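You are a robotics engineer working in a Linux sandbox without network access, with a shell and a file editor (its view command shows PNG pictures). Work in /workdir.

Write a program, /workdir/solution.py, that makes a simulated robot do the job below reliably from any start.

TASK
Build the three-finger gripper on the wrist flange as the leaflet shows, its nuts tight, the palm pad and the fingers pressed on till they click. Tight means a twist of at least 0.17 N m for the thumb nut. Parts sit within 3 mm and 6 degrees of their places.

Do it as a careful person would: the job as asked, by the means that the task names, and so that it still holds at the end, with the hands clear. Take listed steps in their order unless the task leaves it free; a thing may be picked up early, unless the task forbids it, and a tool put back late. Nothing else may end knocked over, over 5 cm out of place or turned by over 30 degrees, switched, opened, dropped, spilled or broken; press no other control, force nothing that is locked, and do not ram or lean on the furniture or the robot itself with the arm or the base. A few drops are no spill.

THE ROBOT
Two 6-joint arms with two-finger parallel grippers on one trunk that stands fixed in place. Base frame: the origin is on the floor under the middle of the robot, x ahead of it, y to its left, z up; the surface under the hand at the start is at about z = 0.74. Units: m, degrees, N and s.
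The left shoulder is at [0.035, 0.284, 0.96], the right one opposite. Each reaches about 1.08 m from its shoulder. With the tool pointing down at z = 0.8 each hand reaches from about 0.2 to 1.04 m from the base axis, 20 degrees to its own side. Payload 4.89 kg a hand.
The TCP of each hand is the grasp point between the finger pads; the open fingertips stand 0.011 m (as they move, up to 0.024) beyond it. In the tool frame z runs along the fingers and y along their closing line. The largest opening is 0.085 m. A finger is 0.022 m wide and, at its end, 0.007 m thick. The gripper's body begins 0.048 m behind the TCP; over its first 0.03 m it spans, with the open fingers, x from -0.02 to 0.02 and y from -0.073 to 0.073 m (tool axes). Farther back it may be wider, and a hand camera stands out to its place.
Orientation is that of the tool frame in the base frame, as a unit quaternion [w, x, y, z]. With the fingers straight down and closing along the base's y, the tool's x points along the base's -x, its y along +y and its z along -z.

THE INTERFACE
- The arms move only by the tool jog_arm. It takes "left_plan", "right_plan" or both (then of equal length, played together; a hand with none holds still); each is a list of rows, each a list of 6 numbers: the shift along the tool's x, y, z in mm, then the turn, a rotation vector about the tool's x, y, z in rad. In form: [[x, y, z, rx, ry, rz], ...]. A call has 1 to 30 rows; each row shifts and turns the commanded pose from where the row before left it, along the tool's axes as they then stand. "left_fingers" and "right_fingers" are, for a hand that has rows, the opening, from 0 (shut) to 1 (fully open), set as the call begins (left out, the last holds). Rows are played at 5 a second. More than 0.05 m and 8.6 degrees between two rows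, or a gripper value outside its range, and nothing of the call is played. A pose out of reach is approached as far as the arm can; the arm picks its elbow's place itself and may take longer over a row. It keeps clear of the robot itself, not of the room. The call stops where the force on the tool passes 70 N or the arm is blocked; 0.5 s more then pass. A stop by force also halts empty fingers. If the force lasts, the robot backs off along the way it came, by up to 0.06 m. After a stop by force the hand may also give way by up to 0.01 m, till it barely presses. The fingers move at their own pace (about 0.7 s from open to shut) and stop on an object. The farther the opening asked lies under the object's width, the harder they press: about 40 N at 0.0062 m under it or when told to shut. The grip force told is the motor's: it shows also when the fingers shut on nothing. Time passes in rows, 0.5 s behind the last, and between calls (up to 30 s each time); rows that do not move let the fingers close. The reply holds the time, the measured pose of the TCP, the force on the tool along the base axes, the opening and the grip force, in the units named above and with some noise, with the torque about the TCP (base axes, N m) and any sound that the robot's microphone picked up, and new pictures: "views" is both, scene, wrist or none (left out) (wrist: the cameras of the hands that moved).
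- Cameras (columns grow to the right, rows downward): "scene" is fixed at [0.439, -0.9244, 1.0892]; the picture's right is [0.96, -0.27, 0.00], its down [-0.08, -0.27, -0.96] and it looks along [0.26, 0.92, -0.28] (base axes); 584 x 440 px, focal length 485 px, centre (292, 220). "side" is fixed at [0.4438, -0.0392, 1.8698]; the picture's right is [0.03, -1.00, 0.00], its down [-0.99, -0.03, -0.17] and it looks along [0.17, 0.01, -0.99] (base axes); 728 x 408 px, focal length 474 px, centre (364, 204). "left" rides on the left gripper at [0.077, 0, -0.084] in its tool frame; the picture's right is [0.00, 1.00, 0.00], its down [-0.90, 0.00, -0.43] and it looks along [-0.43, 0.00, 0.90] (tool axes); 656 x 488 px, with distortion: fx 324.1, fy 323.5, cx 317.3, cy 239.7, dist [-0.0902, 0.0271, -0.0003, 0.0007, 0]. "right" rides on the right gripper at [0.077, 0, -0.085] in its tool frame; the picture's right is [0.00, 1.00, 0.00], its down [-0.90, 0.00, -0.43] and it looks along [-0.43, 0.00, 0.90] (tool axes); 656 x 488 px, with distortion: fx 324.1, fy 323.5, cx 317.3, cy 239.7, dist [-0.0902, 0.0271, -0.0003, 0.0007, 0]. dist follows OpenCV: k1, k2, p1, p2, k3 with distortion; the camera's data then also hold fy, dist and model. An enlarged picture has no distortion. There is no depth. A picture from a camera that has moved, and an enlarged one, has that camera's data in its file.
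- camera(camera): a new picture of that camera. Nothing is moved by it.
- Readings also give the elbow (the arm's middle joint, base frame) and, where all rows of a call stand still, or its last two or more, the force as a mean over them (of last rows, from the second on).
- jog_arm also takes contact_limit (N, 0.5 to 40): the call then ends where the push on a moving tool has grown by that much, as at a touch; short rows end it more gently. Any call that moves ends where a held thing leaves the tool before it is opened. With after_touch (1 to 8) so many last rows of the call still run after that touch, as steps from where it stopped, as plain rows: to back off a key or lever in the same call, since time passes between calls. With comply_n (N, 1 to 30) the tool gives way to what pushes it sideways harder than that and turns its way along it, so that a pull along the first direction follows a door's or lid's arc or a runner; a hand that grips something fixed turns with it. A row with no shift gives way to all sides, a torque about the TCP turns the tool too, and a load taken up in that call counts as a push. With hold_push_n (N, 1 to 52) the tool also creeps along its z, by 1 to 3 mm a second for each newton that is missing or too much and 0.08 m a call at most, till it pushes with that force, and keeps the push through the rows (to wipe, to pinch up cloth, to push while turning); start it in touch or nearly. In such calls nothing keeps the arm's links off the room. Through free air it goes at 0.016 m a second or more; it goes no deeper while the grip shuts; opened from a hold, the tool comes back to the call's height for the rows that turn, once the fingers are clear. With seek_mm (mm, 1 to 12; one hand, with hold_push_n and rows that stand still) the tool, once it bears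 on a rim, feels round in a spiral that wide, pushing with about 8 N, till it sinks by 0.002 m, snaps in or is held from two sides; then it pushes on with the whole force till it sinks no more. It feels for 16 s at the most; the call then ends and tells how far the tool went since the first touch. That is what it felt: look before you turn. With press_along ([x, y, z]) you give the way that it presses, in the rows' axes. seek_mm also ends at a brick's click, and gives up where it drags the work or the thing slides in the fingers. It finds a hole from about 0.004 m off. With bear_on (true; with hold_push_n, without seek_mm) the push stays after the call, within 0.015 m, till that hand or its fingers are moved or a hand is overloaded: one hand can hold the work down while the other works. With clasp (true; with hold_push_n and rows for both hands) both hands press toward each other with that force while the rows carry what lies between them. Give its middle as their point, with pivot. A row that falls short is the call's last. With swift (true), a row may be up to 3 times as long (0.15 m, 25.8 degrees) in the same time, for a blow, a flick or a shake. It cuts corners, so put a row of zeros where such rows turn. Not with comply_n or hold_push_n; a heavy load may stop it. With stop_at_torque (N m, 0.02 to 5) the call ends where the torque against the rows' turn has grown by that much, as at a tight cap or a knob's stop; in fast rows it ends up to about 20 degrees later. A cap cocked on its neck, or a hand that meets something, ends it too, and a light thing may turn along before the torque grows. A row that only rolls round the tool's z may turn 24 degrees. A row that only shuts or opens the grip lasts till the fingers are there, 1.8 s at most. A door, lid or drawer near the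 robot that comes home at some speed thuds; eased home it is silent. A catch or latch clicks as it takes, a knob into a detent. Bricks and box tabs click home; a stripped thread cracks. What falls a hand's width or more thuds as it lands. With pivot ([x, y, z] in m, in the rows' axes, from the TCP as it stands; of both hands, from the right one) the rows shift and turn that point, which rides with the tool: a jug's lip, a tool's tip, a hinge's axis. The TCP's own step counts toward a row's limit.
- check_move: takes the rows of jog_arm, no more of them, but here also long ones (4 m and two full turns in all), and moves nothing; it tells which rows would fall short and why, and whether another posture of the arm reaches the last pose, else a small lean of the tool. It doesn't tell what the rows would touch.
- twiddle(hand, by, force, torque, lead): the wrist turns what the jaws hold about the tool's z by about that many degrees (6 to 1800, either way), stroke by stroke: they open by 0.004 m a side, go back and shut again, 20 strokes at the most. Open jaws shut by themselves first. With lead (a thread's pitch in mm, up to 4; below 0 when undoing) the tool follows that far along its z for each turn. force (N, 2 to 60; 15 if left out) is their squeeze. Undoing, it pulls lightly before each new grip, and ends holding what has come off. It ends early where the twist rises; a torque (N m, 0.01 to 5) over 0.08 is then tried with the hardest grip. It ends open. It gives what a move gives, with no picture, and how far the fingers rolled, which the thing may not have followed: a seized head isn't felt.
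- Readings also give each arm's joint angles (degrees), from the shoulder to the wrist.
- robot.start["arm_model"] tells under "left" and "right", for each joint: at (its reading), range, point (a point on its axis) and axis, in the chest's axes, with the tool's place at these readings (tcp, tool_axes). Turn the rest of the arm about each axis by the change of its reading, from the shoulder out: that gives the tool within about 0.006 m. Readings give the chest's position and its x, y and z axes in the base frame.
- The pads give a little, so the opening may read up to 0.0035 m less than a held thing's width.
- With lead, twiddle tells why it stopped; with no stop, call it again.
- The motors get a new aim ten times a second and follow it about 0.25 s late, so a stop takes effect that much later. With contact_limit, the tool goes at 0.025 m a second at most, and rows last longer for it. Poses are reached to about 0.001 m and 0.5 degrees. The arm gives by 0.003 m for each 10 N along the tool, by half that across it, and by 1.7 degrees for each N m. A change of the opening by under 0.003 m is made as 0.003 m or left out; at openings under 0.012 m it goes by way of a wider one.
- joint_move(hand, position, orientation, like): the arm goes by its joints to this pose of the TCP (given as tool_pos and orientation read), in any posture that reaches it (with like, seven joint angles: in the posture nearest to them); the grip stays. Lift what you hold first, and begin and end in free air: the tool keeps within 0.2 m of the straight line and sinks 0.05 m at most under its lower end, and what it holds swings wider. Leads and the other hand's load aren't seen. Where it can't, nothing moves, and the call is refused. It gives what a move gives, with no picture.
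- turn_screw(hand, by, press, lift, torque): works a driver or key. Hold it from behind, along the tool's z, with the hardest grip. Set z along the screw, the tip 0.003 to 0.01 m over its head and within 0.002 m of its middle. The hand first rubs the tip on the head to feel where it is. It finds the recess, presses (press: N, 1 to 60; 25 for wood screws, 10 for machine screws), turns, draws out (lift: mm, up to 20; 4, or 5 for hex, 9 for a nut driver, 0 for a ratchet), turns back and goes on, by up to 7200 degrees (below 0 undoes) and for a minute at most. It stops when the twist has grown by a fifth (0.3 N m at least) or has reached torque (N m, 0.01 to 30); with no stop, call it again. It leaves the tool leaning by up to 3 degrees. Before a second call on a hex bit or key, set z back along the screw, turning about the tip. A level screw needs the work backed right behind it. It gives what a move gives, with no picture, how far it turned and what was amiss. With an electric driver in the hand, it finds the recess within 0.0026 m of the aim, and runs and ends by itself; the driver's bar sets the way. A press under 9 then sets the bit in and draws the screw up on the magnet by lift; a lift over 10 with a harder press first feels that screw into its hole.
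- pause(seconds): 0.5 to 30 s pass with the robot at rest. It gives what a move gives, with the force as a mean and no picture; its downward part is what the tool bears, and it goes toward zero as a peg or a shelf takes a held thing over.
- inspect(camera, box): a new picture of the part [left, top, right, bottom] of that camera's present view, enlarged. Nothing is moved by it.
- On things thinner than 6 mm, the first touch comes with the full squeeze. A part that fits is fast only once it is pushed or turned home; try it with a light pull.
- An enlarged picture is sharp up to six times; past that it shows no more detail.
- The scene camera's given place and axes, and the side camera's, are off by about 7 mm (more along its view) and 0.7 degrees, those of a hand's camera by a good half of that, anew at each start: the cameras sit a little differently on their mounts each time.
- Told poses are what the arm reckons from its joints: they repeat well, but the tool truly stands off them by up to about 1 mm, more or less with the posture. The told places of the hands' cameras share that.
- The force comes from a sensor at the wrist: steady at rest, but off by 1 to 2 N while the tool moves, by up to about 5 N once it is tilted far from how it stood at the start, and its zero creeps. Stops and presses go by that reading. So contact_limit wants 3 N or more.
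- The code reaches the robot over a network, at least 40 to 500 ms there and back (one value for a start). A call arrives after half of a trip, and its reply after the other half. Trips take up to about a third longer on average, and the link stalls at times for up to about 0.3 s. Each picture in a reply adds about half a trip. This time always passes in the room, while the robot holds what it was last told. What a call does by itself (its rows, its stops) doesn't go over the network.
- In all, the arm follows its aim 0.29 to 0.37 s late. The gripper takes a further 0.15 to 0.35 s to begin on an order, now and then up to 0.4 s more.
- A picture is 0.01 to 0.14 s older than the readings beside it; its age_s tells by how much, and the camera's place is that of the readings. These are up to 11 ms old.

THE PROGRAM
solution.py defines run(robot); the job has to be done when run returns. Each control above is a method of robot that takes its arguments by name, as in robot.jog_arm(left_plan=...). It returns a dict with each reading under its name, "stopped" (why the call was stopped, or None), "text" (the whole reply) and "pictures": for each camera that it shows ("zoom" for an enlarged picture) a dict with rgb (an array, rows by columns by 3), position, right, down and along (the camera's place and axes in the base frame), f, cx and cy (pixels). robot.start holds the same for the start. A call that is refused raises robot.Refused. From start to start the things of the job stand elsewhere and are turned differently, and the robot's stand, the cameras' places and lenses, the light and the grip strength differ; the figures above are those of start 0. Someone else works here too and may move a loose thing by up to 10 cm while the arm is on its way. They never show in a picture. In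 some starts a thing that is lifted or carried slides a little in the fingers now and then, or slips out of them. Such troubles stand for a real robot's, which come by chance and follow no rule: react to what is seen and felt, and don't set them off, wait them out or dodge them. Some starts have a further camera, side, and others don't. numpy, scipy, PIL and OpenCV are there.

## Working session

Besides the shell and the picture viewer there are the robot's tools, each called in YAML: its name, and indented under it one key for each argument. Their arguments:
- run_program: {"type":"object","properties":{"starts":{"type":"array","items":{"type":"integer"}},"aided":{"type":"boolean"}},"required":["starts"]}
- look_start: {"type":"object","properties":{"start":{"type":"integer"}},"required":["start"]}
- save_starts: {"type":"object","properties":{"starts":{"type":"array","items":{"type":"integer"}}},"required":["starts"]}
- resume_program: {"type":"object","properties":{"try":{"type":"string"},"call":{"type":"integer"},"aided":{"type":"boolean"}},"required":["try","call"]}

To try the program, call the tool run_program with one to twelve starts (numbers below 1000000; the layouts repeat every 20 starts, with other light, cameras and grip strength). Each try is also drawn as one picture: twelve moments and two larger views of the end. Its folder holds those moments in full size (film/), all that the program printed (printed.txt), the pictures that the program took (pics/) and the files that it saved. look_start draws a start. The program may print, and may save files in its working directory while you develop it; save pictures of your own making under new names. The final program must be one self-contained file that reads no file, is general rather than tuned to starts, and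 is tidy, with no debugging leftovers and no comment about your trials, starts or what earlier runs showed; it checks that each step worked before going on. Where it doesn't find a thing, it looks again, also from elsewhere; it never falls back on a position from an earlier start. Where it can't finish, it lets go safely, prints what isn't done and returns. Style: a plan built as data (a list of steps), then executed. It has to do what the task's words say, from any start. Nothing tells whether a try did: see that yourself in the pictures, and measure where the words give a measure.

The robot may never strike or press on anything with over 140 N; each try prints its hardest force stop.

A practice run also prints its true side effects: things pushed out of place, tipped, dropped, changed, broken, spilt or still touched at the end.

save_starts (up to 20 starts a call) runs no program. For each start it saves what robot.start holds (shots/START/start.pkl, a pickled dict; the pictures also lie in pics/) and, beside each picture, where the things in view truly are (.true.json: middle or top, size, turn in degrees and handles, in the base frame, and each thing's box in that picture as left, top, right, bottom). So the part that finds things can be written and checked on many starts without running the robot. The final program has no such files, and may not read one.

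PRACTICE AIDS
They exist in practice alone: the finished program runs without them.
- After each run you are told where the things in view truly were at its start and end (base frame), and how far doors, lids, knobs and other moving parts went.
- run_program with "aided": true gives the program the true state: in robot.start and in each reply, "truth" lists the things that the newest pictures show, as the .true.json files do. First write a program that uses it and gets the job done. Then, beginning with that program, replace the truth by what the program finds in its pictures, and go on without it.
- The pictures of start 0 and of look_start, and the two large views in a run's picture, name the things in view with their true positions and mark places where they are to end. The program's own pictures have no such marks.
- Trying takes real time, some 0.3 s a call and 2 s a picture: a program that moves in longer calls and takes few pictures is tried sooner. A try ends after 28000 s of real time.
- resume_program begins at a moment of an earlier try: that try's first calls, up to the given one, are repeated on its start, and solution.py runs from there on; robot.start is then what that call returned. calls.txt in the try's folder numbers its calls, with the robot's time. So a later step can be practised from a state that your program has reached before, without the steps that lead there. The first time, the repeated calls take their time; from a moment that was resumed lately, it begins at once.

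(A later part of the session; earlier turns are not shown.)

View /workdir/runs/025_start66/film.png

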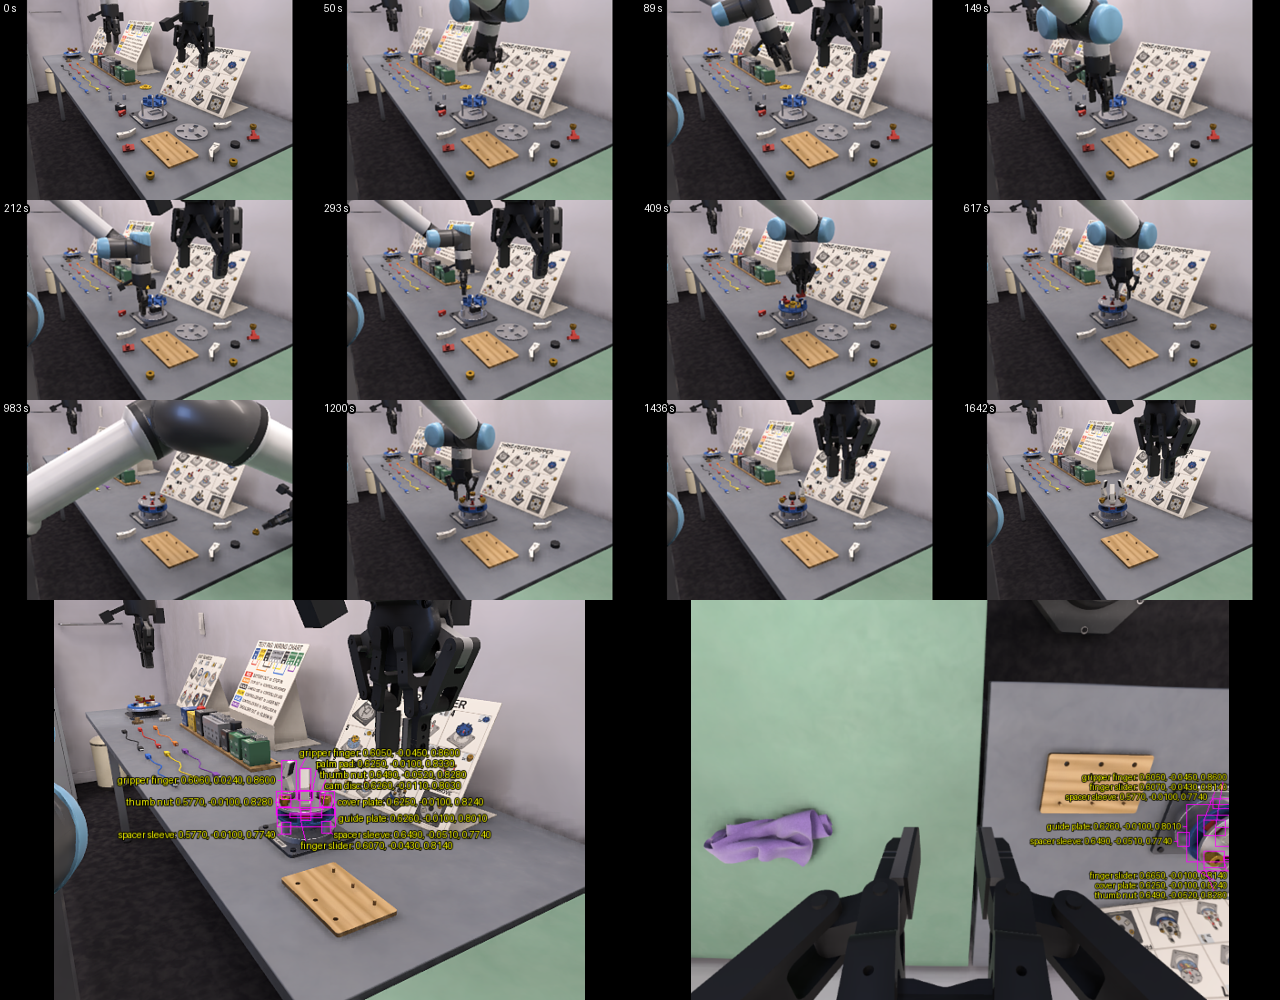

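```bash
cd /workdir && ls && wc -l src/*.py && cat dev/build.sh
```

```text
dev
pics
runs
shots
solution.py
src
start0
  125 src/a_geometry.py
  274 src/b_shapes.py
  430 src/c_vision.py
  179 src/d_arm.py
  352 src/e_bench.py
  196 src/f_grips.py
  315 src/g_work.py
   35 src/h_plan.py
 1906 total
#!/bin/bash
cd /workdir; cat src/*.py > dev/lib.py; cat src/*.py $1 > solution.py
```

```bash
cd /workdir && cat src/a_geometry.py src/b_shapes.py
```

```text
"""Builds the three-finger gripper on the wrist flange, in the leaflet's order.

Parts are found by fitting edge models to the hand cameras' pictures. Each one is taken with a grip that is checked
against everything round it (by way of a free spot on the bench where it first has to be turned), measured again in the
jaws just over its place, put in by feel, and checked. Shapes are written in mm; all else is in m, degrees and N.
"""
import heapq
import itertools
import math
import time  # dev
from collections import Counter
from dataclasses import dataclass, replace
from functools import cached_property, lru_cache, partial

import cv2
import numpy as np
from scipy.ndimage import (binary_closing, binary_dilation, binary_erosion, binary_opening, distance_transform_edt,
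                           find_objects, label, maximum_filter)
from scipy.optimize import least_squares
from scipy.spatial.transform import Rotation
from scipy.stats import siegelslopes

MM = 0.001
X, Y, Z = np.eye(3)


class Trouble(Exception):
    """A try at a step went wrong; the step may be tried again."""


class Dropped(Trouble):
    """The held thing has left the jaws near this place."""

    def __init__(self, place):
        super().__init__("it slipped out of the jaws")
        self.place = place


class GiveUp(Exception):
    """The job cannot be finished."""


# ------------------------------------------------------------------------------------------------------- geometry

def unit(v):
    v = np.asarray(v, float)
    return v / np.maximum(np.linalg.norm(v, axis=-1, keepdims=True), 1e-12)


def length(v):
    return float(np.linalg.norm(v))


def wrap(angle, period=360):
    return (angle + period / 2) % period - period / 2


def pose(R, p):
    T = np.eye(4)
    T[:3, :3], T[:3, 3] = R, p
    return T


def frame(p=(0, 0, 0), rx=0, ry=0, rz=0):
    return pose(Rotation.from_euler("xyz", [rx, ry, rz], degrees=True).as_matrix(), p)


def twist(v):
    """The pose for a shift v[:3] and a rotation vector v[3:]."""
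    return pose(cv2.Rodrigues(np.array(v[3:], float))[0], v[:3])


def untwist(T):
    return np.r_[T[:3, 3], Rotation.from_matrix(T[:3, :3]).as_rotvec()]


def inv(T):
    return pose(T[:3, :3].T, -T[:3, :3].T @ T[:3, 3])


def carry(T, points):
    return np.asarray(points, float) @ T[:3, :3].T + T[:3, 3]


def shifted(T, by):
    return pose(T[:3, :3], T[:3, 3] + by)


def apart(A, B):
    """Distance and angle between two poses."""
    d = untwist(inv(A) @ B)
    return length(d[:3]), math.degrees(length(d[3:]))


def angle(a, b):
    return math.degrees(math.acos(max(-1.0, min(1.0, float(a @ b)))))


def bearing(v):
    return math.degrees(math.atan2(v[1], v[0]))


def swing(a, b):
    """The shortest turn that takes direction a to direction b, as a rotation vector."""
    axis = np.cross(a, b)
    return math.radians(angle(a, b)) * (unit(axis) if length(axis) > 1e-9 else unit(np.cross(a, a[[1, 2, 0]] + X)))


def turned(T, rotvec, about):
    """T turned about a point, in the base frame."""
    return twist(np.r_[about, rotvec]) @ shifted(T, -np.asarray(about))


def lattice(x, y, z, step):
    """Points this far apart that reach x, y and z to either side of the origin."""
    return np.reshape(np.meshgrid(*[np.arange(-round(r / step), round(r / step) + 1) * step for r in (x, y, z)]), (3, -1)).T


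def level(T, z):
    """T set upright at height z."""
    return frame((T[0, 3], T[1, 3], z), rz=bearing(T[:3, 0]))


DOWN = frame(ry=180)


# --------------------------------------------------------------------------------------------------------- shapes

@dataclass
class Piece:
    """Edges from a to b with the normals of their two faces; a convex solid also has its bounding planes."""
    a: np.ndarray
    b: np.ndarray
    na: np.ndarray
    nb: np.ndarray
    planes: np.ndarray = None
    hollow: bool = False

    def moved(self, T):
        R, planes = T[:3, :3], None
        if self.planes is not None:
            normals = self.planes[:, :3] @ R.T
            planes = np.c_[normals, self.planes[:, 3] + normals @ T[:3, 3]]
        return Piece(carry(T, self.a), carry(T, self.b), self.na @ R.T, self.nb @ R.T, planes)


def circle(r, z, n=32, at=(0, 0)):
    a = np.arange(n) * 2 * np.pi / n
    return np.c_[at[0] + r * np.cos(a), at[1] + r * np.sin(a), np.full(n, float(z))]


def rectangle(sx, sy, z, r=0, at=(0, 0)):
    return np.array([[at[0] + i * (sx / 2 - r) + r * math.cos(a), at[1] + j * (sy / 2 - r) + r * math.sin(a), z]
                     for k, (i, j) in enumerate([(1, 1), (-1, 1), (-1, -1), (1, -1)])
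                     for a in (np.radians(90 * k + np.linspace(0, 90, 5)) if r else [0])])


def blunt_triangle(flat, corner):
    h = (2 * flat - corner) / math.sqrt(3)
    return np.concatenate([carry(frame(rz=a), [[corner, -h, 0], [corner, h, 0]]) for a in (0, 120, 240)])


def inset(outline, by, z):
    """A convex outline drawn in on all sides, at height z."""
    xy = np.array(outline, float)[:, :2]
    n = unit(np.roll(xy, -1, 0) - xy)[:, ::-1] * [-1, 1]
    n *= np.sign(np.sum(n * (xy.mean(0) - xy)))
    m = np.roll(n, 1, 0)
    return np.c_[xy + by * (n + m) / (1 + np.sum(n * m, 1))[:, None], np.full(len(xy), float(z))]


def loft(rings):
    """The convex solid through rings of equally many points."""
    def flat(*arrays):
        return np.concatenate([a.reshape(-1, 3) for a in arrays])
    V = np.array(rings, float)
    W, middle = np.roll(V, -1, 1), flat(V).mean(0)
    sides = unit(np.cross(W[1:] - V[:-1], V[1:] - W[:-1]))
    sides *= np.sign(np.sum(sides * ((V[1:] + W[:-1]) / 2 - middle), -1))[..., None]
    caps = unit(np.cross(V, W).sum(1))[[0, -1]]
    caps *= np.sign(np.sum(caps * (V[[0, -1]].mean(1) - middle), -1))[:, None]
    faces = np.concatenate([np.broadcast_to(caps[0], V[:1].shape), sides, np.broadcast_to(caps[1], V[:1].shape)])
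    normals = flat(sides, caps)
    return Piece(flat(V, V[:-1]), flat(W, V[1:]), flat(faces[:-1], sides), flat(faces[1:], np.roll(sides, 1, 1)),
                 np.c_[normals, np.max(flat(V) @ normals.T, 0)])


def mark(ring, normal=Z):
    """A closed line on a face: a hole's rim, a label's border."""
    normals = np.tile(normal, (len(ring), 1))
    return Piece(ring, np.roll(ring, -1, 0), normals, normals)


def chamfered(z0, z1, low, high):
    return [(low, z0)] * bool(low) + [(0, z0 + low), (0, z1 - high)] + [(high, z1)] * bool(high)


def cylinder(r, z0, z1, low=0, high=0, at=(0, 0)):
    return loft([circle(r - c, z, 96 if r > 30 else 32, at) for c, z in chamfered(z0, z1, low, high)])


def block(sx, sy, z0, z1, r=0, low=0, high=0, at=(0, 0)):
    return loft([rectangle(sx - 2 * c, sy - 2 * c, z, r and r - c, at) for c, z in chamfered(z0, z1, low, high)])


def prism(outline, z0, z1, high=0):
    return loft([inset(outline, c, z) for c, z in chamfered(z0, z1, 0, high)])


def thrice(*pieces):
    return [p.moved(frame(rz=a)) for a in (0, 120, 240) for p in pieces]


class Shape:
    """Points along a thing's edges, for finding it in pictures, and its solids, for what it hides."""

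    def __init__(self, pieces, step=1.0):
        a, b, na, nb = (np.concatenate([getattr(p, key) for p in pieces]) for key in ("a", "b", "na", "nb"))
        drawn = np.concatenate([np.full(len(p.a), p.planes is None) for p in pieces])
        size = np.linalg.norm(b - a, axis=1)
        counts = np.where(size > 0.3, np.maximum(np.round(size / step), 1), 0).astype(int)
        i = np.repeat(np.arange(len(a)), counts)
        along = np.concatenate([(np.arange(n) + 0.5) / n for n in counts if n])
        self.points = (a[i] + along[:, None] * (b - a)[i]) * MM
        self.tangents, self.na, self.nb = unit(b - a)[i], na[i], nb[i]
        self.sharp = (drawn | (np.sum(na * nb, 1) < 0.87))[i]
        self.probes = self.points + (1.1 * MM * na * drawn[:, None])[i]      # a hole's inner rim lies under the face
        self.solids = [(p.planes[:, :3], p.planes[:, 3] * MM, p.a.mean(0) * MM,
                        np.linalg.norm(p.a - p.a.mean(0), axis=1).max() * MM) for p in pieces if p.planes is not None]
        self.bodies = [p.planes for p in pieces if p.planes is not None and not p.hollow]
        self.corners = a * MM
        self.middle = (self.corners.min(0) + self.corners.max(0)) / 2
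        self.radius = np.linalg.norm(self.corners - self.middle, axis=1).max()

    def hides(self, points, eye, grow=-0.05 * MM):
        """Which of the points the solids hide from the eye."""
        hidden, sight = np.zeros(len(points), bool), eye - points
        towards = unit(sight)
        for normals, offsets, centre, radius in self.solids:
            rel = centre - points
            near = np.sum(rel * rel, 1) - np.sum(rel * towards, 1) ** 2 < (radius + abs(grow)) ** 2
            k = np.flatnonzero(near & ~hidden)
            if len(k):
                rate = sight[k] @ normals.T
                cross = (offsets + grow - points[k] @ normals.T) / np.where(abs(rate) < 1e-12, 1e-12, rate)
                hidden[k] = np.where(rate < 0, cross, 0).max(1) < np.where(rate >= 0, cross, 1).min(1)
        return hidden

    def depth(self, points):
        """How deep the points lie in the thing; below zero outside."""
        return np.max([(planes[:, 3] * MM - points @ planes[:, :3].T).min(1) for planes in self.bodies], 0)

    def seen(self, eye, about=math.inf):
        """The indices of the edge points that show from the eye, creases and outlines, thinned to about so many."""
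        sight = eye - self.points
        a, b = np.sum(sight * self.na, 1) > 0, np.sum(sight * self.nb, 1) > 0
        k = np.flatnonzero(np.where(self.sharp, a | b, a != b))
        k = k[np.arange(0, len(k), max(1, 0.8 * self.sharp.sum() / about)).astype(int)]
        return k[~self.hides(self.probes[k], eye)]

    @lru_cache(maxsize=None)
    def cloud(self, spacing=2.5 * MM):
        """Points that stand for the thing in checks for room."""
        points = [self.points]
        for normals, offsets, centre, radius in self.solids:
            cell = max(2 * spacing, radius / 16)
            grid = centre + np.reshape(np.meshgrid(*[np.arange(-radius, radius, cell)] * 3), (3, -1)).T
            heights = grid @ normals.T - offsets
            face, height = heights.argmax(1), heights.max(1)
            points.append((grid - height[:, None] * normals[face])[(height <= 0) & (height > -cell)])
        points = np.concatenate(points)
        return points[np.unique(np.round(points / spacing), axis=0, return_index=True)[1]]


def cam_slot(half, z):
    """The outline of one of the cam disc's spiral slots."""
    a = np.radians(np.linspace(-36.5, 22.3, 12))
    line = (26 + 9.1 * a)[:, None] * np.c_[np.cos(a), np.sin(a)]
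    t = unit(np.gradient(line, axis=0))
    n = t[:, ::-1] * [1, -1]
    arc = np.radians(np.arange(30, 180, 30))[:, None]
    ends = [line[k] + s * (half + 0.15) * (np.cos(arc) * n[k] + np.sin(arc) * t[k]) for k, s in ((-1, 1), (0, -1))]
    outline = np.concatenate([line + half * n, ends[0], (line - half * n)[::-1], ends[1]])
    return np.c_[outline, np.full(len(outline), z)]


def finger_pieces():
    side_on = [prism([(-9.85, 13.5), (9.85, 13.5), (13, 45.9), (-1, 44.6)], -8.85, 8.85),
               prism([(-1, 44.6), (13, 45.9), (-2.85, 79.55), (-9.95, 77.75)], -8.85, 8.85),
               prism([(-2.9, 50.8), (-9.85, 76.7), (-12.75, 75.9), (-5.8, 50)], -7.7, 7.7)]
    return [block(19.7, 22, 0, 13.5, 2)] + [p.moved(frame(rx=90)) for p in side_on]


STUD_CIRCLE = 48
SHAPES = {
    "flange": Shape([block(155.3, 155.3, 0, 7.9, 8), cylinder(60.85, 7.9, 19.7),
                     replace(block(56.6, 38, 19.7, 27.6, 3, at=(12, 0)), hollow=True),
                     mark(rectangle(50.4, 32.4, 27.6, at=(12, 0))), mark(rectangle(11.1, 80.2, 7.9, at=(-70.1, 0)))]
                    + [cylinder(5.9, 7.9, 12.5, at=(i * 64, j * 64)) for i in (1, -1) for j in (1, -1)]
                    + thrice(cylinder(3.85, 19.7, 87.7, 0, 0.95, (-STUD_CIRCLE, 0))), 1.5),
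    "servo": Shape([block(46, 28, 0, 28, 2.5, 0.4, 0.4, (12, 0)), cylinder(7, 28, 34, 0, 0.8),
                    prism(blunt_triangle(4.5, 6.25), 34, 43, 1), mark(rectangle(18, 22, 28, at=(22, 0)))]),
    "sleeve": Shape([cylinder(9, 0, 28.1, 0.4, 0.4), mark(circle(5.3, 28.1)), mark(circle(4.4, 27.35)),
                     mark(circle(5.3, 0), -Z), mark(circle(4.4, 0.75), -Z)]),
    "guide": Shape([cylinder(61, 0, 5), mark(circle(7.9, 5))]
                   + thrice(cylinder(9.4, 5, 24, at=(-STUD_CIRCLE, 0)), mark(circle(4.5, 24, at=(-STUD_CIRCLE, 0))),
                            block(21, 21, 5, 11.6, at=(47.5, 0)),
                            *[block(21, 5.5, 5, 24.3, 0, 0, 1.4, (47.5, s * 13.25)) for s in (1, -1)]), 1.5),
    "cam": Shape([cylinder(35.1, 0, 6.1), cylinder(10.95, 6.1, 17.2), mark(inset(blunt_triangle(4.75, 6.5), 0, 17.2))]
                 + thrice(mark(cam_slot(4.3, 6.1)), mark(cam_slot(3.4, 5.1)))),
    "slider": Shape([block(38, 20, 0, 12, 2, 0.7, 0.5, (-3, 0)), block(14, 16, 12, 19.7, 0, 0, 0.8),
                     prism([(-4.5, -3.45), (4.5, -5.45), (4.5, 5.45), (-4.5, 3.45)], 19.7, 32.1, 1.2),
                     cylinder(3, -5, 0, 1, 0, (-15, 0))]),
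    "cover": Shape([cylinder(61, 0, 5.3), cylinder(10, 5.3, 20.6, 0, 1.2)]
                   + thrice(mark(circle(4.65, 5.3, at=(-STUD_CIRCLE, 0))), mark(rectangle(25.35, 17.9, 5.3, at=(40.65, 0)))),
                   1.5),
    "nut": Shape([cylinder(11.85, 6.9, 18, 0.5, 0.5), cylinder(8, 0, 6.9, 0.35), mark(circle(4.7, 18)),
                  mark(circle(5.4, 0), -Z), mark(circle(4.4, 0.9), -Z)]),
    "pad": Shape([cylinder(15.5, 0, 8), cylinder(15.5, 8, 14.8, 0, 1.45), mark(circle(10.8, 0), -Z)]),
    "finger": Shape(finger_pieces()),
    "rack": Shape([block(112, 182, 0, 9, 5)] + [mark(circle(4.1, 9, 16, (-38, y))) for y in (-58, 0, 58)]
                  + [cylinder(2.6, 9, 21, at=(33, y)) for y in (-58, 0, 58)], 2),
    "leaflet": Shape([prism([(0, 0), (240, 0), (146, 262)], -210, 210).moved(frame(rx=90)),
                      mark(rectangle(200, 404, 0, at=(108, 0))).moved(frame(ry=-60.9))], 4),
}


def fingertip(gap):
    """How far the fingertips stand beyond the TCP at this opening."""
    return math.sqrt(0.0575 ** 2 - (gap / 2 - 0.0057) ** 2) - 0.033


@lru_cache(maxsize=None)
def hand_boxes(gap_mm):
    """The robot's hand as boxes (middle, half size) in the tool frame: first the jaws, then the rest."""
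    g, tip = gap_mm / 2, fingertip(gap_mm * MM) / MM
    jaw = [(-11, 11, g, g + 7.5, tip - 38, tip), (-11, 11, g + 7, g + 14.5, tip - 38, tip - 5),
           (-14, 14, g, g + 24, tip - 50, tip - 27), (-14, 14, g, g + 32, tip - 62, tip - 40),
           (-20, 20, min(g, 9), g + 16, -50, tip - 38), (-14, 14, 12, max(g + 34, 64), -95, tip - 58)]
    spans = jaw + [(a, b, -d, -c, e, f) for a, b, c, d, e, f in jaw]
    spans += [(-21, 21, -43, 43, -100, -48), (-39, 39, -43, 43, -160, -78), (30, 100, -17, 17, -125, -80),
              (-60, -30, -20, 20, -125, -82)]
    spans = np.reshape(spans, (-1, 3, 2)) * MM
    return spans.mean(2), (spans[..., 1] - spans[..., 0]) / 2


@lru_cache(maxsize=None)
def jaws_shape(gap_mm):
    middles, halves = (a[:12] / MM for a in hand_boxes(gap_mm))
    return Shape([block(2 * h[0], 2 * h[1], c[2] - h[2], c[2] + h[2], at=c[:2]) for c, h in zip(middles, halves)], 20)


@dataclass(eq=False)
class Thing:
    """A thing in the room and its pose."""
    kind: str
    T: np.ndarray
    score: float = 0.0      # how well pictures bear it out, from 0 to 1
    shown: int = 0          # on how many edge points that rests

    @property
    def merit(self):
        """What decides between rival poses: one that explains more edges is the better."""
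        return (self.score - 0.4) * math.sqrt(self.shown)

    @property
    def shape(self):
        return SHAPES[self.kind]

    @property
    def middle(self):
        return carry(self.T, self.shape.middle)

    def cloud(self):
        return carry(self.T, self.shape.cloud())


def resting(kind, rx=0, ry=0):
    """A pose in which the thing lies on a level top, with its middle over the origin."""
    shape, T = SHAPES[kind], frame(rx=rx, ry=ry)
    return shifted(T, -np.r_[carry(T, shape.middle)[:2], carry(T, shape.corners)[:, 2].min()])


BENCH = 0.74
PERIOD = {"sleeve": 0, "nut": 0, "pad": 0, "guide": 120, "cam": 120, "cover": 120}     # turns that change nothing
RESTS = {kind: [resting(kind, *turn) for turn in turns] for kind, turns in {
    "flange": [(0,)], "rack": [(0,)], "guide": [(0,)], "cam": [(0,)], "cover": [(0,)],
    "servo": [(0,), (90,), (-90,), (0, 90), (0, -90)],
    "sleeve": [(0,), (90,)], "nut": [(0,), (180,), (90,), (59.8,)], "pad": [(0,), (180,), (90,)],
    "slider": [(34.6,), (-34.6,), (0, 9.4), (90,), (-90,), (0, 90), (0, -90)],
    "finger": [(91.8,), (-91.8,), (0,), (0, 86.1), (0, -87.8)]}.items()}
USUAL_RESTS = {"slider": 5, "finger": 2}        # how many of these occur without a fall


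def leanings(kind):
    """Poses at all leans, with the thing's middle about as high as when it lies flat."""
    period, (most, step) = PERIOD.get(kind, 360), (180, 18) if len(RESTS[kind]) > 1 else (54, 9)
    return [frame(14 * MM * Z, rx=lean) @ frame(rz=turn) @ frame(-SHAPES[kind].middle) for lean in range(0, most + 1, step)
            for turn in np.linspace(0, period, round(period * math.sin(math.radians(lean)) / step) or 1, endpoint=False)]
```

```bash
cd /workdir && cat src/c_vision.py
```

```text
# --------------------------------------------------------------------------------------------------------- vision

def camera_pose(picture):
    return pose(Rotation.from_matrix(np.c_[picture["right"], picture["down"], picture["along"]]).as_matrix(),
                picture["position"])


def direction_field(image):
    """For each pixel, the direction across its edge as (cos, sin) of the doubled angle; short where there is none."""
    gx, gy = (cv2.Sobel(image, cv2.CV_32F, *d, scale=1 / 8) for d in ((1, 0), (0, 1)))
    xx, yy, xy = ((a * b).sum(2) for a, b in ((gx, gx), (gy, gy), (gx, gy)))
    return np.dstack([xx - yy, 2 * xy]) / (xx + yy + 0.25 ** 2)[..., None]


def tints_of(image):
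    """Redness, yellowness and lightness of each pixel."""
    r, g, b = np.moveaxis(2 * np.log(image), 2, 0)
    return np.dstack([r - g, g - b, (r + g + b) / 3])


def doubled(normals):
    return np.c_[normals[:, 0] ** 2 - normals[:, 1] ** 2, 2 * normals[:, 0] * normals[:, 1]]


def sample(image, uv):
    uv = uv.astype(np.float32)
    return cv2.remap(image, uv[..., 0], uv[..., 1], cv2.INTER_LINEAR, borderMode=cv2.BORDER_REPLICATE)


class View:
    """An enlarged picture from a hand's camera."""

    def __init__(self, picture, arm):
        self.arm, self.tool, self.jaws = arm, arm.T, jaws_shape(round(arm.gap / MM))
        self.rgb = picture["rgb"]  # dev
        self.f, self.centre = picture["f"], np.array([picture["cx"], picture["cy"]]) - 0.5
        self.image = cv2.GaussianBlur(np.sqrt(picture["rgb"].astype(np.float32) + 4), (0, 0), 0.8)
        self.size = np.array(self.image.shape[1::-1])
        self.scope = np.ones(self.image.shape[:2], np.uint8)        # 1 where things are to be looked for
        self.novel = self.scope                                     # the same without the edges of known things

    @property
    def T(self):
        return self.tool @ self.arm.camera

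    @lru_cache(maxsize=6)
    def field(self):
        return direction_field(self.image)

    @lru_cache(maxsize=8)
    def soft_field(self, blur):
        """The directions of the edges that no known thing explains, blurred by so many pixels."""
        return cv2.GaussianBlur(self.field() * self.novel[..., None], (0, 0), blur)

    def ground(self):
        """For each pixel, the point of the bench's plane that it shows."""
        uv = np.dstack(np.meshgrid(*map(np.arange, self.size)))
        return self.on_level(uv.reshape(-1, 2), BENCH).reshape(*uv.shape[:2], 3)

    def keep_to_changes(self, earlier):
        """Narrows the scope to what has changed since an earlier view from the same standpoint."""
        before = sample(earlier.image, earlier.pixels(self.ground()))
        before *= np.median(self.image[::4, ::4] / before[::4, ::4], (0, 1))
        slack = np.ones((3, 3))
        change = np.maximum(self.image - cv2.dilate(before, slack), cv2.erode(before, slack) - self.image).max(2)
        changed = (cv2.blur(change, (5, 5)) > 0.35).astype(np.uint8)
        self.scope = cv2.dilate(changed, cv2.getStructuringElement(cv2.MORPH_ELLIPSE, (19, 19)))

    def keep_to(self, points):
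        """Narrows the scope to what these points span."""
        self.scope = cv2.fillConvexPoly(0 * self.scope, cv2.convexHull(self.pixels(points).astype(np.int32)), 1)

    def discount(self, known):
        """Leaves the edges of the known things out of the search for others."""
        self.novel = self.scope.copy()
        View.soft_field.cache_clear()
        for thing in known:
            if self.covers(thing.cloud()).any():
                radius = round(1.2 * MM / self.pixel_size(thing.middle))
                for u, v in self.pixels(self.edges_of([thing], [t for t in known if t is not thing], math.inf)[0]):
                    cv2.circle(self.novel, (round(u), round(v)), radius, 0, -1)

    @cached_property
    def grey(self):
        """The bench's tints in this view."""
        tints = tints_of(self.image[::3, ::3])
        grey = (abs(tints[..., :2] - self.arm.grey).max(2) < 0.08) & (tints[..., 2] > math.log(45))
        return np.r_[self.arm.grey, np.median(tints[grey, 2]) if grey.any() else math.log(120)].astype(np.float32)

    def coloured(self, kind, uv):
        """1 at those of the pixels that have the colour of such a thing."""
        return COLOURS[kind](*np.moveaxis(tints_of(sample(self.image, uv)) - self.grey, 2, 0)).astype(np.float32)

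    def pixels(self, points):
        local = carry(inv(self.T), points)
        return self.centre + self.f * local[..., :2] / np.maximum(local[..., 2:], MM)

    def covers(self, points, margin=4):
        uv = self.pixels(points)
        return ((uv > margin) & (uv < self.size - 1 - margin)).all(-1)

    def on_level(self, uv, z):
        """Where the rays through these pixels meet a level plane."""
        rays = np.c_[(uv - self.centre) / self.f, np.ones(len(uv))] @ self.T[:3, :3].T
        return self.T[:3, 3] + rays * (z - self.T[2, 3]) / np.minimum(rays[:, 2:], -0.3)

    def pixel_size(self, point):
        return carry(inv(self.T), point)[2] / self.f

    def hidden(self, points, things):
        """Which of the points lie outside the picture, or behind the jaws or one of the things."""
        eye = self.T[:3, 3]
        hidden = ~self.covers(points)
        for shape, T, grow in [(self.jaws, self.tool, 0.7 * MM)] + [(t.shape, t.T, 0.1 * MM) for t in things]:
            rel = carry(T, shape.middle) - points
            k = np.flatnonzero(~hidden & (np.linalg.norm(np.cross(rel, unit(eye - points)), axis=1) < shape.radius + MM))
            if len(k):
                hidden[k] = shape.hides(carry(inv(T), points[k]), carry(inv(T), eye), grow)
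        return hidden

    def edges_of(self, things, others=(), most=600):
        """The things' edge points that should show here, their tangents, and what share of the edges that is."""
        points, tangents, total = [], [], 0
        for thing in things:
            k = thing.shape.seen(carry(inv(thing.T), self.T[:3, 3]), most)
            p = carry(thing.T, thing.shape.points[k])
            show = ~self.hidden(p, [t for t in [*things, *others] if t is not thing])
            points.append(p[show])
            tangents.append(thing.shape.tangents[k[show]] @ thing.T[:3, :3].T)
            total += len(k)
        return np.concatenate(points), np.concatenate(tangents), sum(map(len, points)) / max(total, 1)

    def across(self, points, tangents):
        """The points' pixels and the directions across their edges."""
        uv = self.pixels(points)
        return uv, unit(self.pixels(points + 1e-4 * tangents) - uv)[:, ::-1] * [-1, 1]

    def match(self, points, tangents, blur):
        """For each edge point: pixels to the picture's edge, how sure that is, and pixels gained for a shift of it."""
        uv, normals = self.across(points, tangents)
        steps = np.arange(-int(3 * blur) - 4, int(3 * blur) + 5)
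        lines = uv[:, None] + steps[:, None] * normals[:, None]
        profile = sum(sample(self.image, lines + side * normals[:, None, ::-1] * [1, -1]) for side in (-2, 0, 2)) / 3
        slope = np.linalg.norm(profile[:, 2:] - profile[:, :-2], axis=2) / 2
        before, at, after = slope[:, :-2], slope[:, 1:-1], slope[:, 2:]
        peak = (at > before) & (at >= after) & (at > 0.05)
        offset = steps[2:-2] + peak * (before - after) / 2 / np.minimum(before - 2 * at + after, -1e-6)
        weight = peak * at ** 2 / (at ** 2 + 0.15 ** 2) * np.exp(-0.5 * (offset / blur) ** 2)
        depth = carry(inv(self.T), points)[:, 2:]
        gain = np.c_[self.f * normals, -np.sum(normals * (uv - self.centre), 1)] / depth @ self.T[:3, :3].T
        return (weight * offset).sum(1) / (weight.sum(1) + 1e-9), weight.max(1), gain


def fit(views, things, spread, reach, others=(), axes=None, most=600):
    """Moves the things as one till their edges lie on the pictures'. Returns the move and a score from 0 to 1.

    spread tells how far they are likely to be off along (mm) and about (degrees) the axes; reach is the search width.
    """
    middle = things[0].middle
    axes = pose(np.eye(3) if axes is None else axes[:3, :3], middle)
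    prior = np.diag((np.array(spread) * np.repeat([MM, math.radians(1)], 3)) ** -2.0)
    others = [t for t in others if t not in things]
    views = [v for v in views if v.covers(middle, -things[0].shape.radius / v.pixel_size(middle))]
    move, score = np.eye(4), 0.0
    for widths in (reach * np.array([1, 1, 0.7, 0.5, 0.35]), reach * np.array([0.25, 0.17, 0.1, 0.05, 0, 0])):
        moved = [Thing(t.kind, move @ t.T) for t in things]
        edges = [(v, *v.edges_of(moved, others, most)[:2]) for v in views]
        edges = [(v, carry(inv(move), p), t @ move[:3, :3]) for v, p, t in edges if len(p) > 12]
        if not edges:
            return np.eye(4), 0.0
        for width in widths:
            H, b, sure = prior.copy(), -prior @ untwist(inv(axes) @ move @ axes), []
            for view, points, tangents in edges:
                size = view.pixel_size(middle)
                blur, points = max(width / size, 1, 0.15 * MM / size), carry(move, points)
                offset, weight, gain = view.match(points, tangents @ move[:3, :3].T, blur)
                J = np.c_[gain @ axes[:3, :3], np.cross(points - middle, gain) @ axes[:3, :3]]
                sure.append(weight)
                weight = weight / (weight + 0.3) / blur ** 2 * min(0.3, 60 / len(points))
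                H, b = H + J.T @ (J * weight[:, None]), b + J.T @ (weight * offset)
            move, score = axes @ twist(np.linalg.solve(H, b)) @ inv(axes) @ move, np.concatenate(sure).mean()
    return move, score


def refitted(views, thing, spread, reach, others=(), axes=None, most=600):
    move, score = fit(views, [thing], spread, reach, others, axes, most)
    return Thing(thing.kind, move @ thing.T, score)


def slid(views, thing, shifts, blur):
    """The thing moved by that one of the shifts at which its edges run most like the views' edges, with its score."""
    scores = -1e-3 * np.linalg.norm(shifts, axis=1)
    for view in views:
        points, tangents, _ = view.edges_of([thing], (), 200)
        if len(points) > 20:
            uv, normals = view.across(points, tangents)
            gains = (view.pixels(points + MM * np.eye(3)[:, None]) - uv).reshape(3, -1) / MM
            soft = view.soft_field(max(round(2 * blur / view.pixel_size(thing.middle)), 1) / 2)
            field = sample(soft, uv + (shifts @ gains).reshape(-1, *uv.shape))
            scores += field.reshape(len(shifts), -1) @ doubled(normals).ravel().astype(np.float32) / len(points) ** 0.6
    return Thing(thing.kind, shifted(thing.T, shifts[scores.argmax()]), scores.max())


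def calibrate(arm, views, flange):
    """Finds the camera's true place on the hand from views of the flange; returns the flange as this arm sees it."""
    disc = frame((0, 0, 20 * MM))
    for span, reach in ((0.03, 5 * MM), (0.012, 3 * MM), (0, 1.5 * MM)):
        fits = [(v, refitted([v], slid([v], flange, lattice(span, span, 0, 1.5 * MM), 2 * MM), (10, 10, 10, 2, 2, 2), reach,
                             most=1500)) for v in views]
        best = max((seen.score for _, seen in fits), default=0)
        print("   calibration", arm.side, [round(float(t.score), 2) for _, t in fits])  # dev
        fits = [(v.tool, inv(v.T) @ seen.T) for v, seen in fits if seen.score > 0.75 * best]
        if best < 0.35 or len(fits) < 4 and not span:
            raise Trouble("the flange does not show well enough to calibrate the camera")

        def errors(x):
            camera, T = arm.camera @ twist(x[:6]), flange.T @ twist(x[6:])
            off = [untwist(inv(T @ disc) @ tool @ camera @ seen @ disc) / [4e-4, 4e-4, 4e-4, 3e-3, 3e-3, 2e-3]
                   for tool, seen in fits]
            return np.r_[np.ravel(off), x[:6] / 0.01, T[2, :2] / 2e-3, (T[2, 3] - BENCH) / 1e-3]
        x = least_squares(errors, np.zeros(12), loss="soft_l1", x_scale=1e-3).x
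        arm.camera, flange = arm.camera @ twist(x[:6]), Thing("flange", flange.T @ twist(x[6:]), best)
    return flange


COLOURS = {
    "flange": lambda red, yellow, light: light > 0.15,
    "cover": lambda red, yellow, light: light > 0.1,
    "finger": lambda red, yellow, light: (light > 0.2) & (abs(red) < 0.3) & (abs(yellow) < 0.3),
    "sleeve": lambda red, yellow, light: (abs(red) < 0.3) & (abs(yellow) < 0.3),
    "servo": lambda red, yellow, light: light < -0.25,
    "pad": lambda red, yellow, light: light < -0.2,
    "guide": lambda red, yellow, light: (red < -0.2) & (yellow < -0.2),
    "slider": lambda red, yellow, light: (red > 0.45) & (yellow < 0.45),
    "cam": lambda red, yellow, light: yellow > 0.55,
    "nut": lambda red, yellow, light: yellow > 0.55,
    "rack": lambda red, yellow, light: (red > 0.1) & (yellow > 0.15),
}


def turns_of(kind, rest, step):
    period = PERIOD.get(kind, 360) if abs(rest[2, 2]) > 0.99 else 360
    return np.arange(0, period or 1, step)


@lru_cache(maxsize=None)
def stencils(kind, which):
    """A resting thing's edges from above at each turn, as kernels; with their height and the size of their cells."""
    shape, rest = SHAPES[kind], RESTS[kind][which]
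    k = shape.seen(carry(inv(rest), 2 * Z))
    points, tangents = carry(rest, shape.points[k]), shape.tangents[k] @ rest[:3, :3].T
    heights = points[:, 2]
    height = max(heights, key=lambda z: np.sum(abs(heights - z) < 3 * MM) + z)
    keep = (abs(heights - height) < 12 * MM) & (abs(tangents[:, 2]) < 0.8)
    cell = max(1.2 * MM, shape.radius / 22)
    n, kernels = int(shape.radius / cell) + 1, []
    for turn in turns_of(kind, rest, 7.5):
        R, kernel = frame(rz=turn)[:3, :3], np.zeros((2 * n + 1, 2 * n + 1, 2), np.float32)
        i, j = np.round(points[keep] @ R[:2].T / cell).astype(int).T + n
        np.add.at(kernel, (j, i), -doubled(unit(tangents[keep] @ R[:2].T)) / keep.sum())
        kernels.append(kernel)
    return height, cell, kernels


def hits_in(view, kind, which, floor):
    """The places on a level where this view has the outline and colour of such a thing, as rows of x, y, z, score."""
    height, cell, kernels = stencils(kind, which)
    left, top, wide, high = cv2.boundingRect(view.scope)
    corners = view.on_level(np.array(list(itertools.product((left, left + wide), (top, top + high)))), floor + height)
    x, y = (np.arange(corners[:, i].min() - 10 * MM, corners[:, i].max() + 10 * MM, cell) for i in (0, 1))
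    grid = np.dstack([*np.meshgrid(x, y), np.full((len(y), len(x)), floor + height)])
    uv, inside, n = view.pixels(grid), view.covers(grid), len(kernels[0]) // 2
    soft = cv2.GaussianBlur(view.image, (0, 0), 0.5 * cell / view.pixel_size(corners.mean(0)))
    field = direction_field(sample(soft, uv)) * (inside * sample(view.novel, uv))[..., None]
    coloured = cv2.blur(view.coloured(kind, uv) * inside, (n, n))
    busy = cv2.blur(np.linalg.norm(field, axis=2), (2 * n, 2 * n))
    score = np.zeros(inside.shape, np.float32)
    for rows, columns in find_objects(label((coloured > 0.12) & (busy > 0.03) & inside)[0]):
        box = tuple(slice(max(s.start - n, 0), s.stop + n) for s in (rows, columns))
        for kernel in kernels:
            match = sum(cv2.filter2D(field[box][..., c], -1, kernel[..., c], borderType=cv2.BORDER_CONSTANT) for c in (0, 1))
            score[box] = np.maximum(score[box], match * np.minimum(coloured[box] / 0.3, 1))
    peaks = (score == cv2.dilate(score, np.ones((n + 1, n + 1)))) & (score > 0.15) & inside
    return np.c_[grid[peaks] - height * Z, score[peaks]]


def likely_places(views, kind, known, rests, floors):
    """Places where such a thing may lie, each with a view that shows it; first those that the views agree on best."""
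    radius, hits, places = SHAPES[kind].radius, {}, []
    for view in views:
        view.discount(known)
        rows = np.concatenate([hits_in(view, kind, which, floor) for which in rests for floor in floors])
        hits[view] = rows[~view.hidden(rows[:, :3] + 14 * MM * Z, known)]
    for view, rows in hits.items():
        for *place, score in rows:
            place = np.array(place)
            scores = [np.max(h[:, 3] * np.exp(-np.sum((h[:, :3] - place) ** 2, 1) / (8 * MM) ** 2), initial=0)
                      for v, h in hits.items() if v is view or v.covers(place, radius / v.pixel_size(place))]
            places.append((score + np.mean(scores), place, view))
    picked = []
    for _, place, view in sorted(places, key=lambda p: -p[0]):
        near = [v for p, v in picked if length(v.pixels(place) - v.pixels(p)) * v.pixel_size(p) < radius / 2]
        if len(picked) < 40 and view not in near and len(near) < 2:
            picked.append((place, view))
    return picked


def likely_poses(view, kind, place, rests, count):
    """The ways of lying near this place, in one of these rests at any turn, that best explain the view."""
    radius = SHAPES[kind].radius
    cell = max(1.1 * MM, radius / 32)
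    shifts = lattice(0.55 * radius, 0.55 * radius, 0, cell)
    found = [slid([view], Thing(kind, frame(place, rz=turn) @ rest), shifts, cell)
             for rest in rests for turn in turns_of(kind, rest, 7.5)]
    picked = []
    for thing in sorted(found, key=lambda t: -t.score):
        if len(picked) < count and all(apart(thing.T, t.T)[1] > 20 for t in picked):
            picked.append(thing)
    return picked


def likely_slips(view, held, pinch):
    """For each swing between the jaws, the held thing slid to where it best explains the view."""
    R = view.tool[:3, :3]
    shifts = (lattice(9 * MM, 0, 9 * MM, MM) + 4 * MM * Z) @ R.T
    return [slid([view], Thing(held.kind, turned(held.T, math.radians(turn) * R[:, 1], pinch)), shifts, 0.6 * MM)
            for turn in (0, -4, 4, -8, 8, -13, 13, -18, 18, -24, 24, -31, 31, -39, 39)]


def judged(view, thing, others):
    """The thing with the share of its own edges that the view bears out as its score; and the share that should show."""
    points, tangents, share = view.edges_of([thing], others, 400)
    if len(points) < 15:
        return Thing(thing.kind, thing.T), 0.0
    offset, weight, _ = view.match(points, tangents, max(1.2, 0.4 * MM / view.pixel_size(thing.middle)))
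    uv, normals = view.across(points, tangents)
    uv = (uv + offset[:, None] * normals)[None]
    alike, own = np.sum(unit(sample(view.field(), uv)[0]) * doubled(normals), 1), sample(view.novel, uv)[0]
    score = np.sum(own * weight * np.clip(1.4 * alike, 0, 1)) / max(own.sum(), 0.7 * len(own))
    return Thing(thing.kind, thing.T, score, len(points)), share


def rated(views, thing, others):
    """The thing with a score for its edges and its colour in those of the views that show enough of it."""
    found, cloud, others = [], thing.cloud(), [t for t in others if t is not thing]
    for view in views:
        if view.covers(cloud).any():
            seen, share = judged(view, thing, others)
            shown = cloud[~view.hidden(cloud, others)]
            if share > 0.3 and len(shown):
                found.append((seen.score, view.coloured(thing.kind, view.pixels(shown)[None]).mean(), seen.shown))
    if not found:
        return Thing(thing.kind, thing.T)
    counts = np.array(found)[:, 2]
    edges, colour, _ = np.average(found, 0, counts)
    return Thing(thing.kind, thing.T, edges * min(1, 0.4 + 1.2 * colour), counts.sum())


def examined(view, thing, spread, others, axes=None, reach=3 * MM, most=600):
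    """The thing as it fits one view best, with its score."""
    return judged(view, refitted([view], thing, spread, reach, others, axes, most), [t for t in others if t is not thing])[0]


def floor_under(thing, others):
    """The height of the first surface under the thing's middle."""
    line = thing.middle - np.arange(0, thing.middle[2] - BENCH, 0.5 * MM)[:, None] * Z
    return max(line[t.shape.depth(carry(inv(t.T), line)) > -0.25 * MM, 2].max(initial=BENCH) for t in others)


def laid_flat(thing, floor):
    """The thing moved into the nearest pose in which it rests on a level floor."""
    round_ = PERIOD.get(thing.kind) == 0
    up = thing.T[2, :3]
    rest = max(RESTS[thing.kind], key=lambda r: -abs(r[2, 2] - up[2]) if round_ else r[2, :3] @ up)
    if round_ and abs(rest[2, 2]) < 0.9:
        rest = rest @ frame(rz=bearing(rest[2, :3]) - bearing(up))
    T = turned(thing.T, swing(thing.T[:3, :3] @ rest[2, :3], Z), thing.middle)
    return Thing(thing.kind, shifted(T, (floor + rest[2, 3] - T[2, 3]) * Z), thing.score)


def identified(views, view, kind, place, rests, count, known):
    """The thing near this place that the views bear out best, from so many first guesses in the one view."""
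    guesses = [examined(view, t, (4, 4, 3, 7, 7, 6), known, most=300) for t in likely_poses(view, kind, place, rests, count)]
    found = []
    for thing in sorted(guesses, key=lambda t: -t.merit)[:count // 2]:
        along = np.arange(-24, 25, 1.5)[:, None] * MM * unit(thing.middle - view.T[:3, 3])
        deeper = slid([v for v in views if v is not view], thing, along, 1.5 * MM)
        for guess in [thing] + [deeper] * (length(deeper.middle - thing.middle) > 5 * MM):
            for reach in (5 * MM, 2 * MM):
                guess = refitted(views, guess, (4, 4, 4, 5, 5, 6), reach, known, most=300)
            if guess.cloud()[:, 2].min() > BENCH - 12 * MM and not any(overlap(guess, t) for t in known):
                found.append(rated(views, guess, known))
    return max((t for t in found if t.shown), key=lambda t: t.merit, default=Thing(kind, frame(place) @ rests[0]))


def find(views, kind, count, known, fallen=False, floors=(BENCH,)):
    """What may be things of this kind, apart from the known ones, where count are expected; the surest first.

    A fallen thing is looked for at any lean, and on each of the floors.
    """
    rests = range(len(RESTS[kind]) if fallen else USUAL_RESTS.get(kind, 1))
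    places, found = likely_places(views, kind, known, rests, floors), []
    rounds = [([RESTS[kind][which] for which in rests], 8 if fallen else 4, 3 * count + 5, 0.6),
              (leanings(kind), 14, count + 3, 0.76)]
    for poses, guesses, tries, sure in rounds[:1 + fallen]:
        if sum(t.score > sure for t in distinct(found)) < count:
            unsettled = ((place, view) for place, view in places
                         if not any(t.score > sure and length((t.middle - place)[:2]) < t.shape.radius / 2 for t in found))
            for place, view in itertools.islice(unsettled, tries):
                found.append(identified(views, view, kind, place, poses, guesses, known))
    return distinct(found)


def distinct(things):
    """The things, the surest first, without those that overlap a better one."""
    picked = []
    for thing in sorted((t for t in things if t.score > 0.3), key=lambda t: -t.merit):
        if not any(overlap(thing, t) for t in picked):
            picked.append(thing)
    return sorted(picked, key=lambda t: -t.score)


def overlap(a, b):
    """Whether two things would have to fill the same room."""
    if length(a.middle - b.middle) > a.shape.radius + b.shape.radius:
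        return False
    inside = b.shape.depth(carry(inv(b.T), a.cloud()))
    return np.mean(inside > 2 * MM) > 0.05 or np.mean(inside > -1.5 * MM) > 0.5
```

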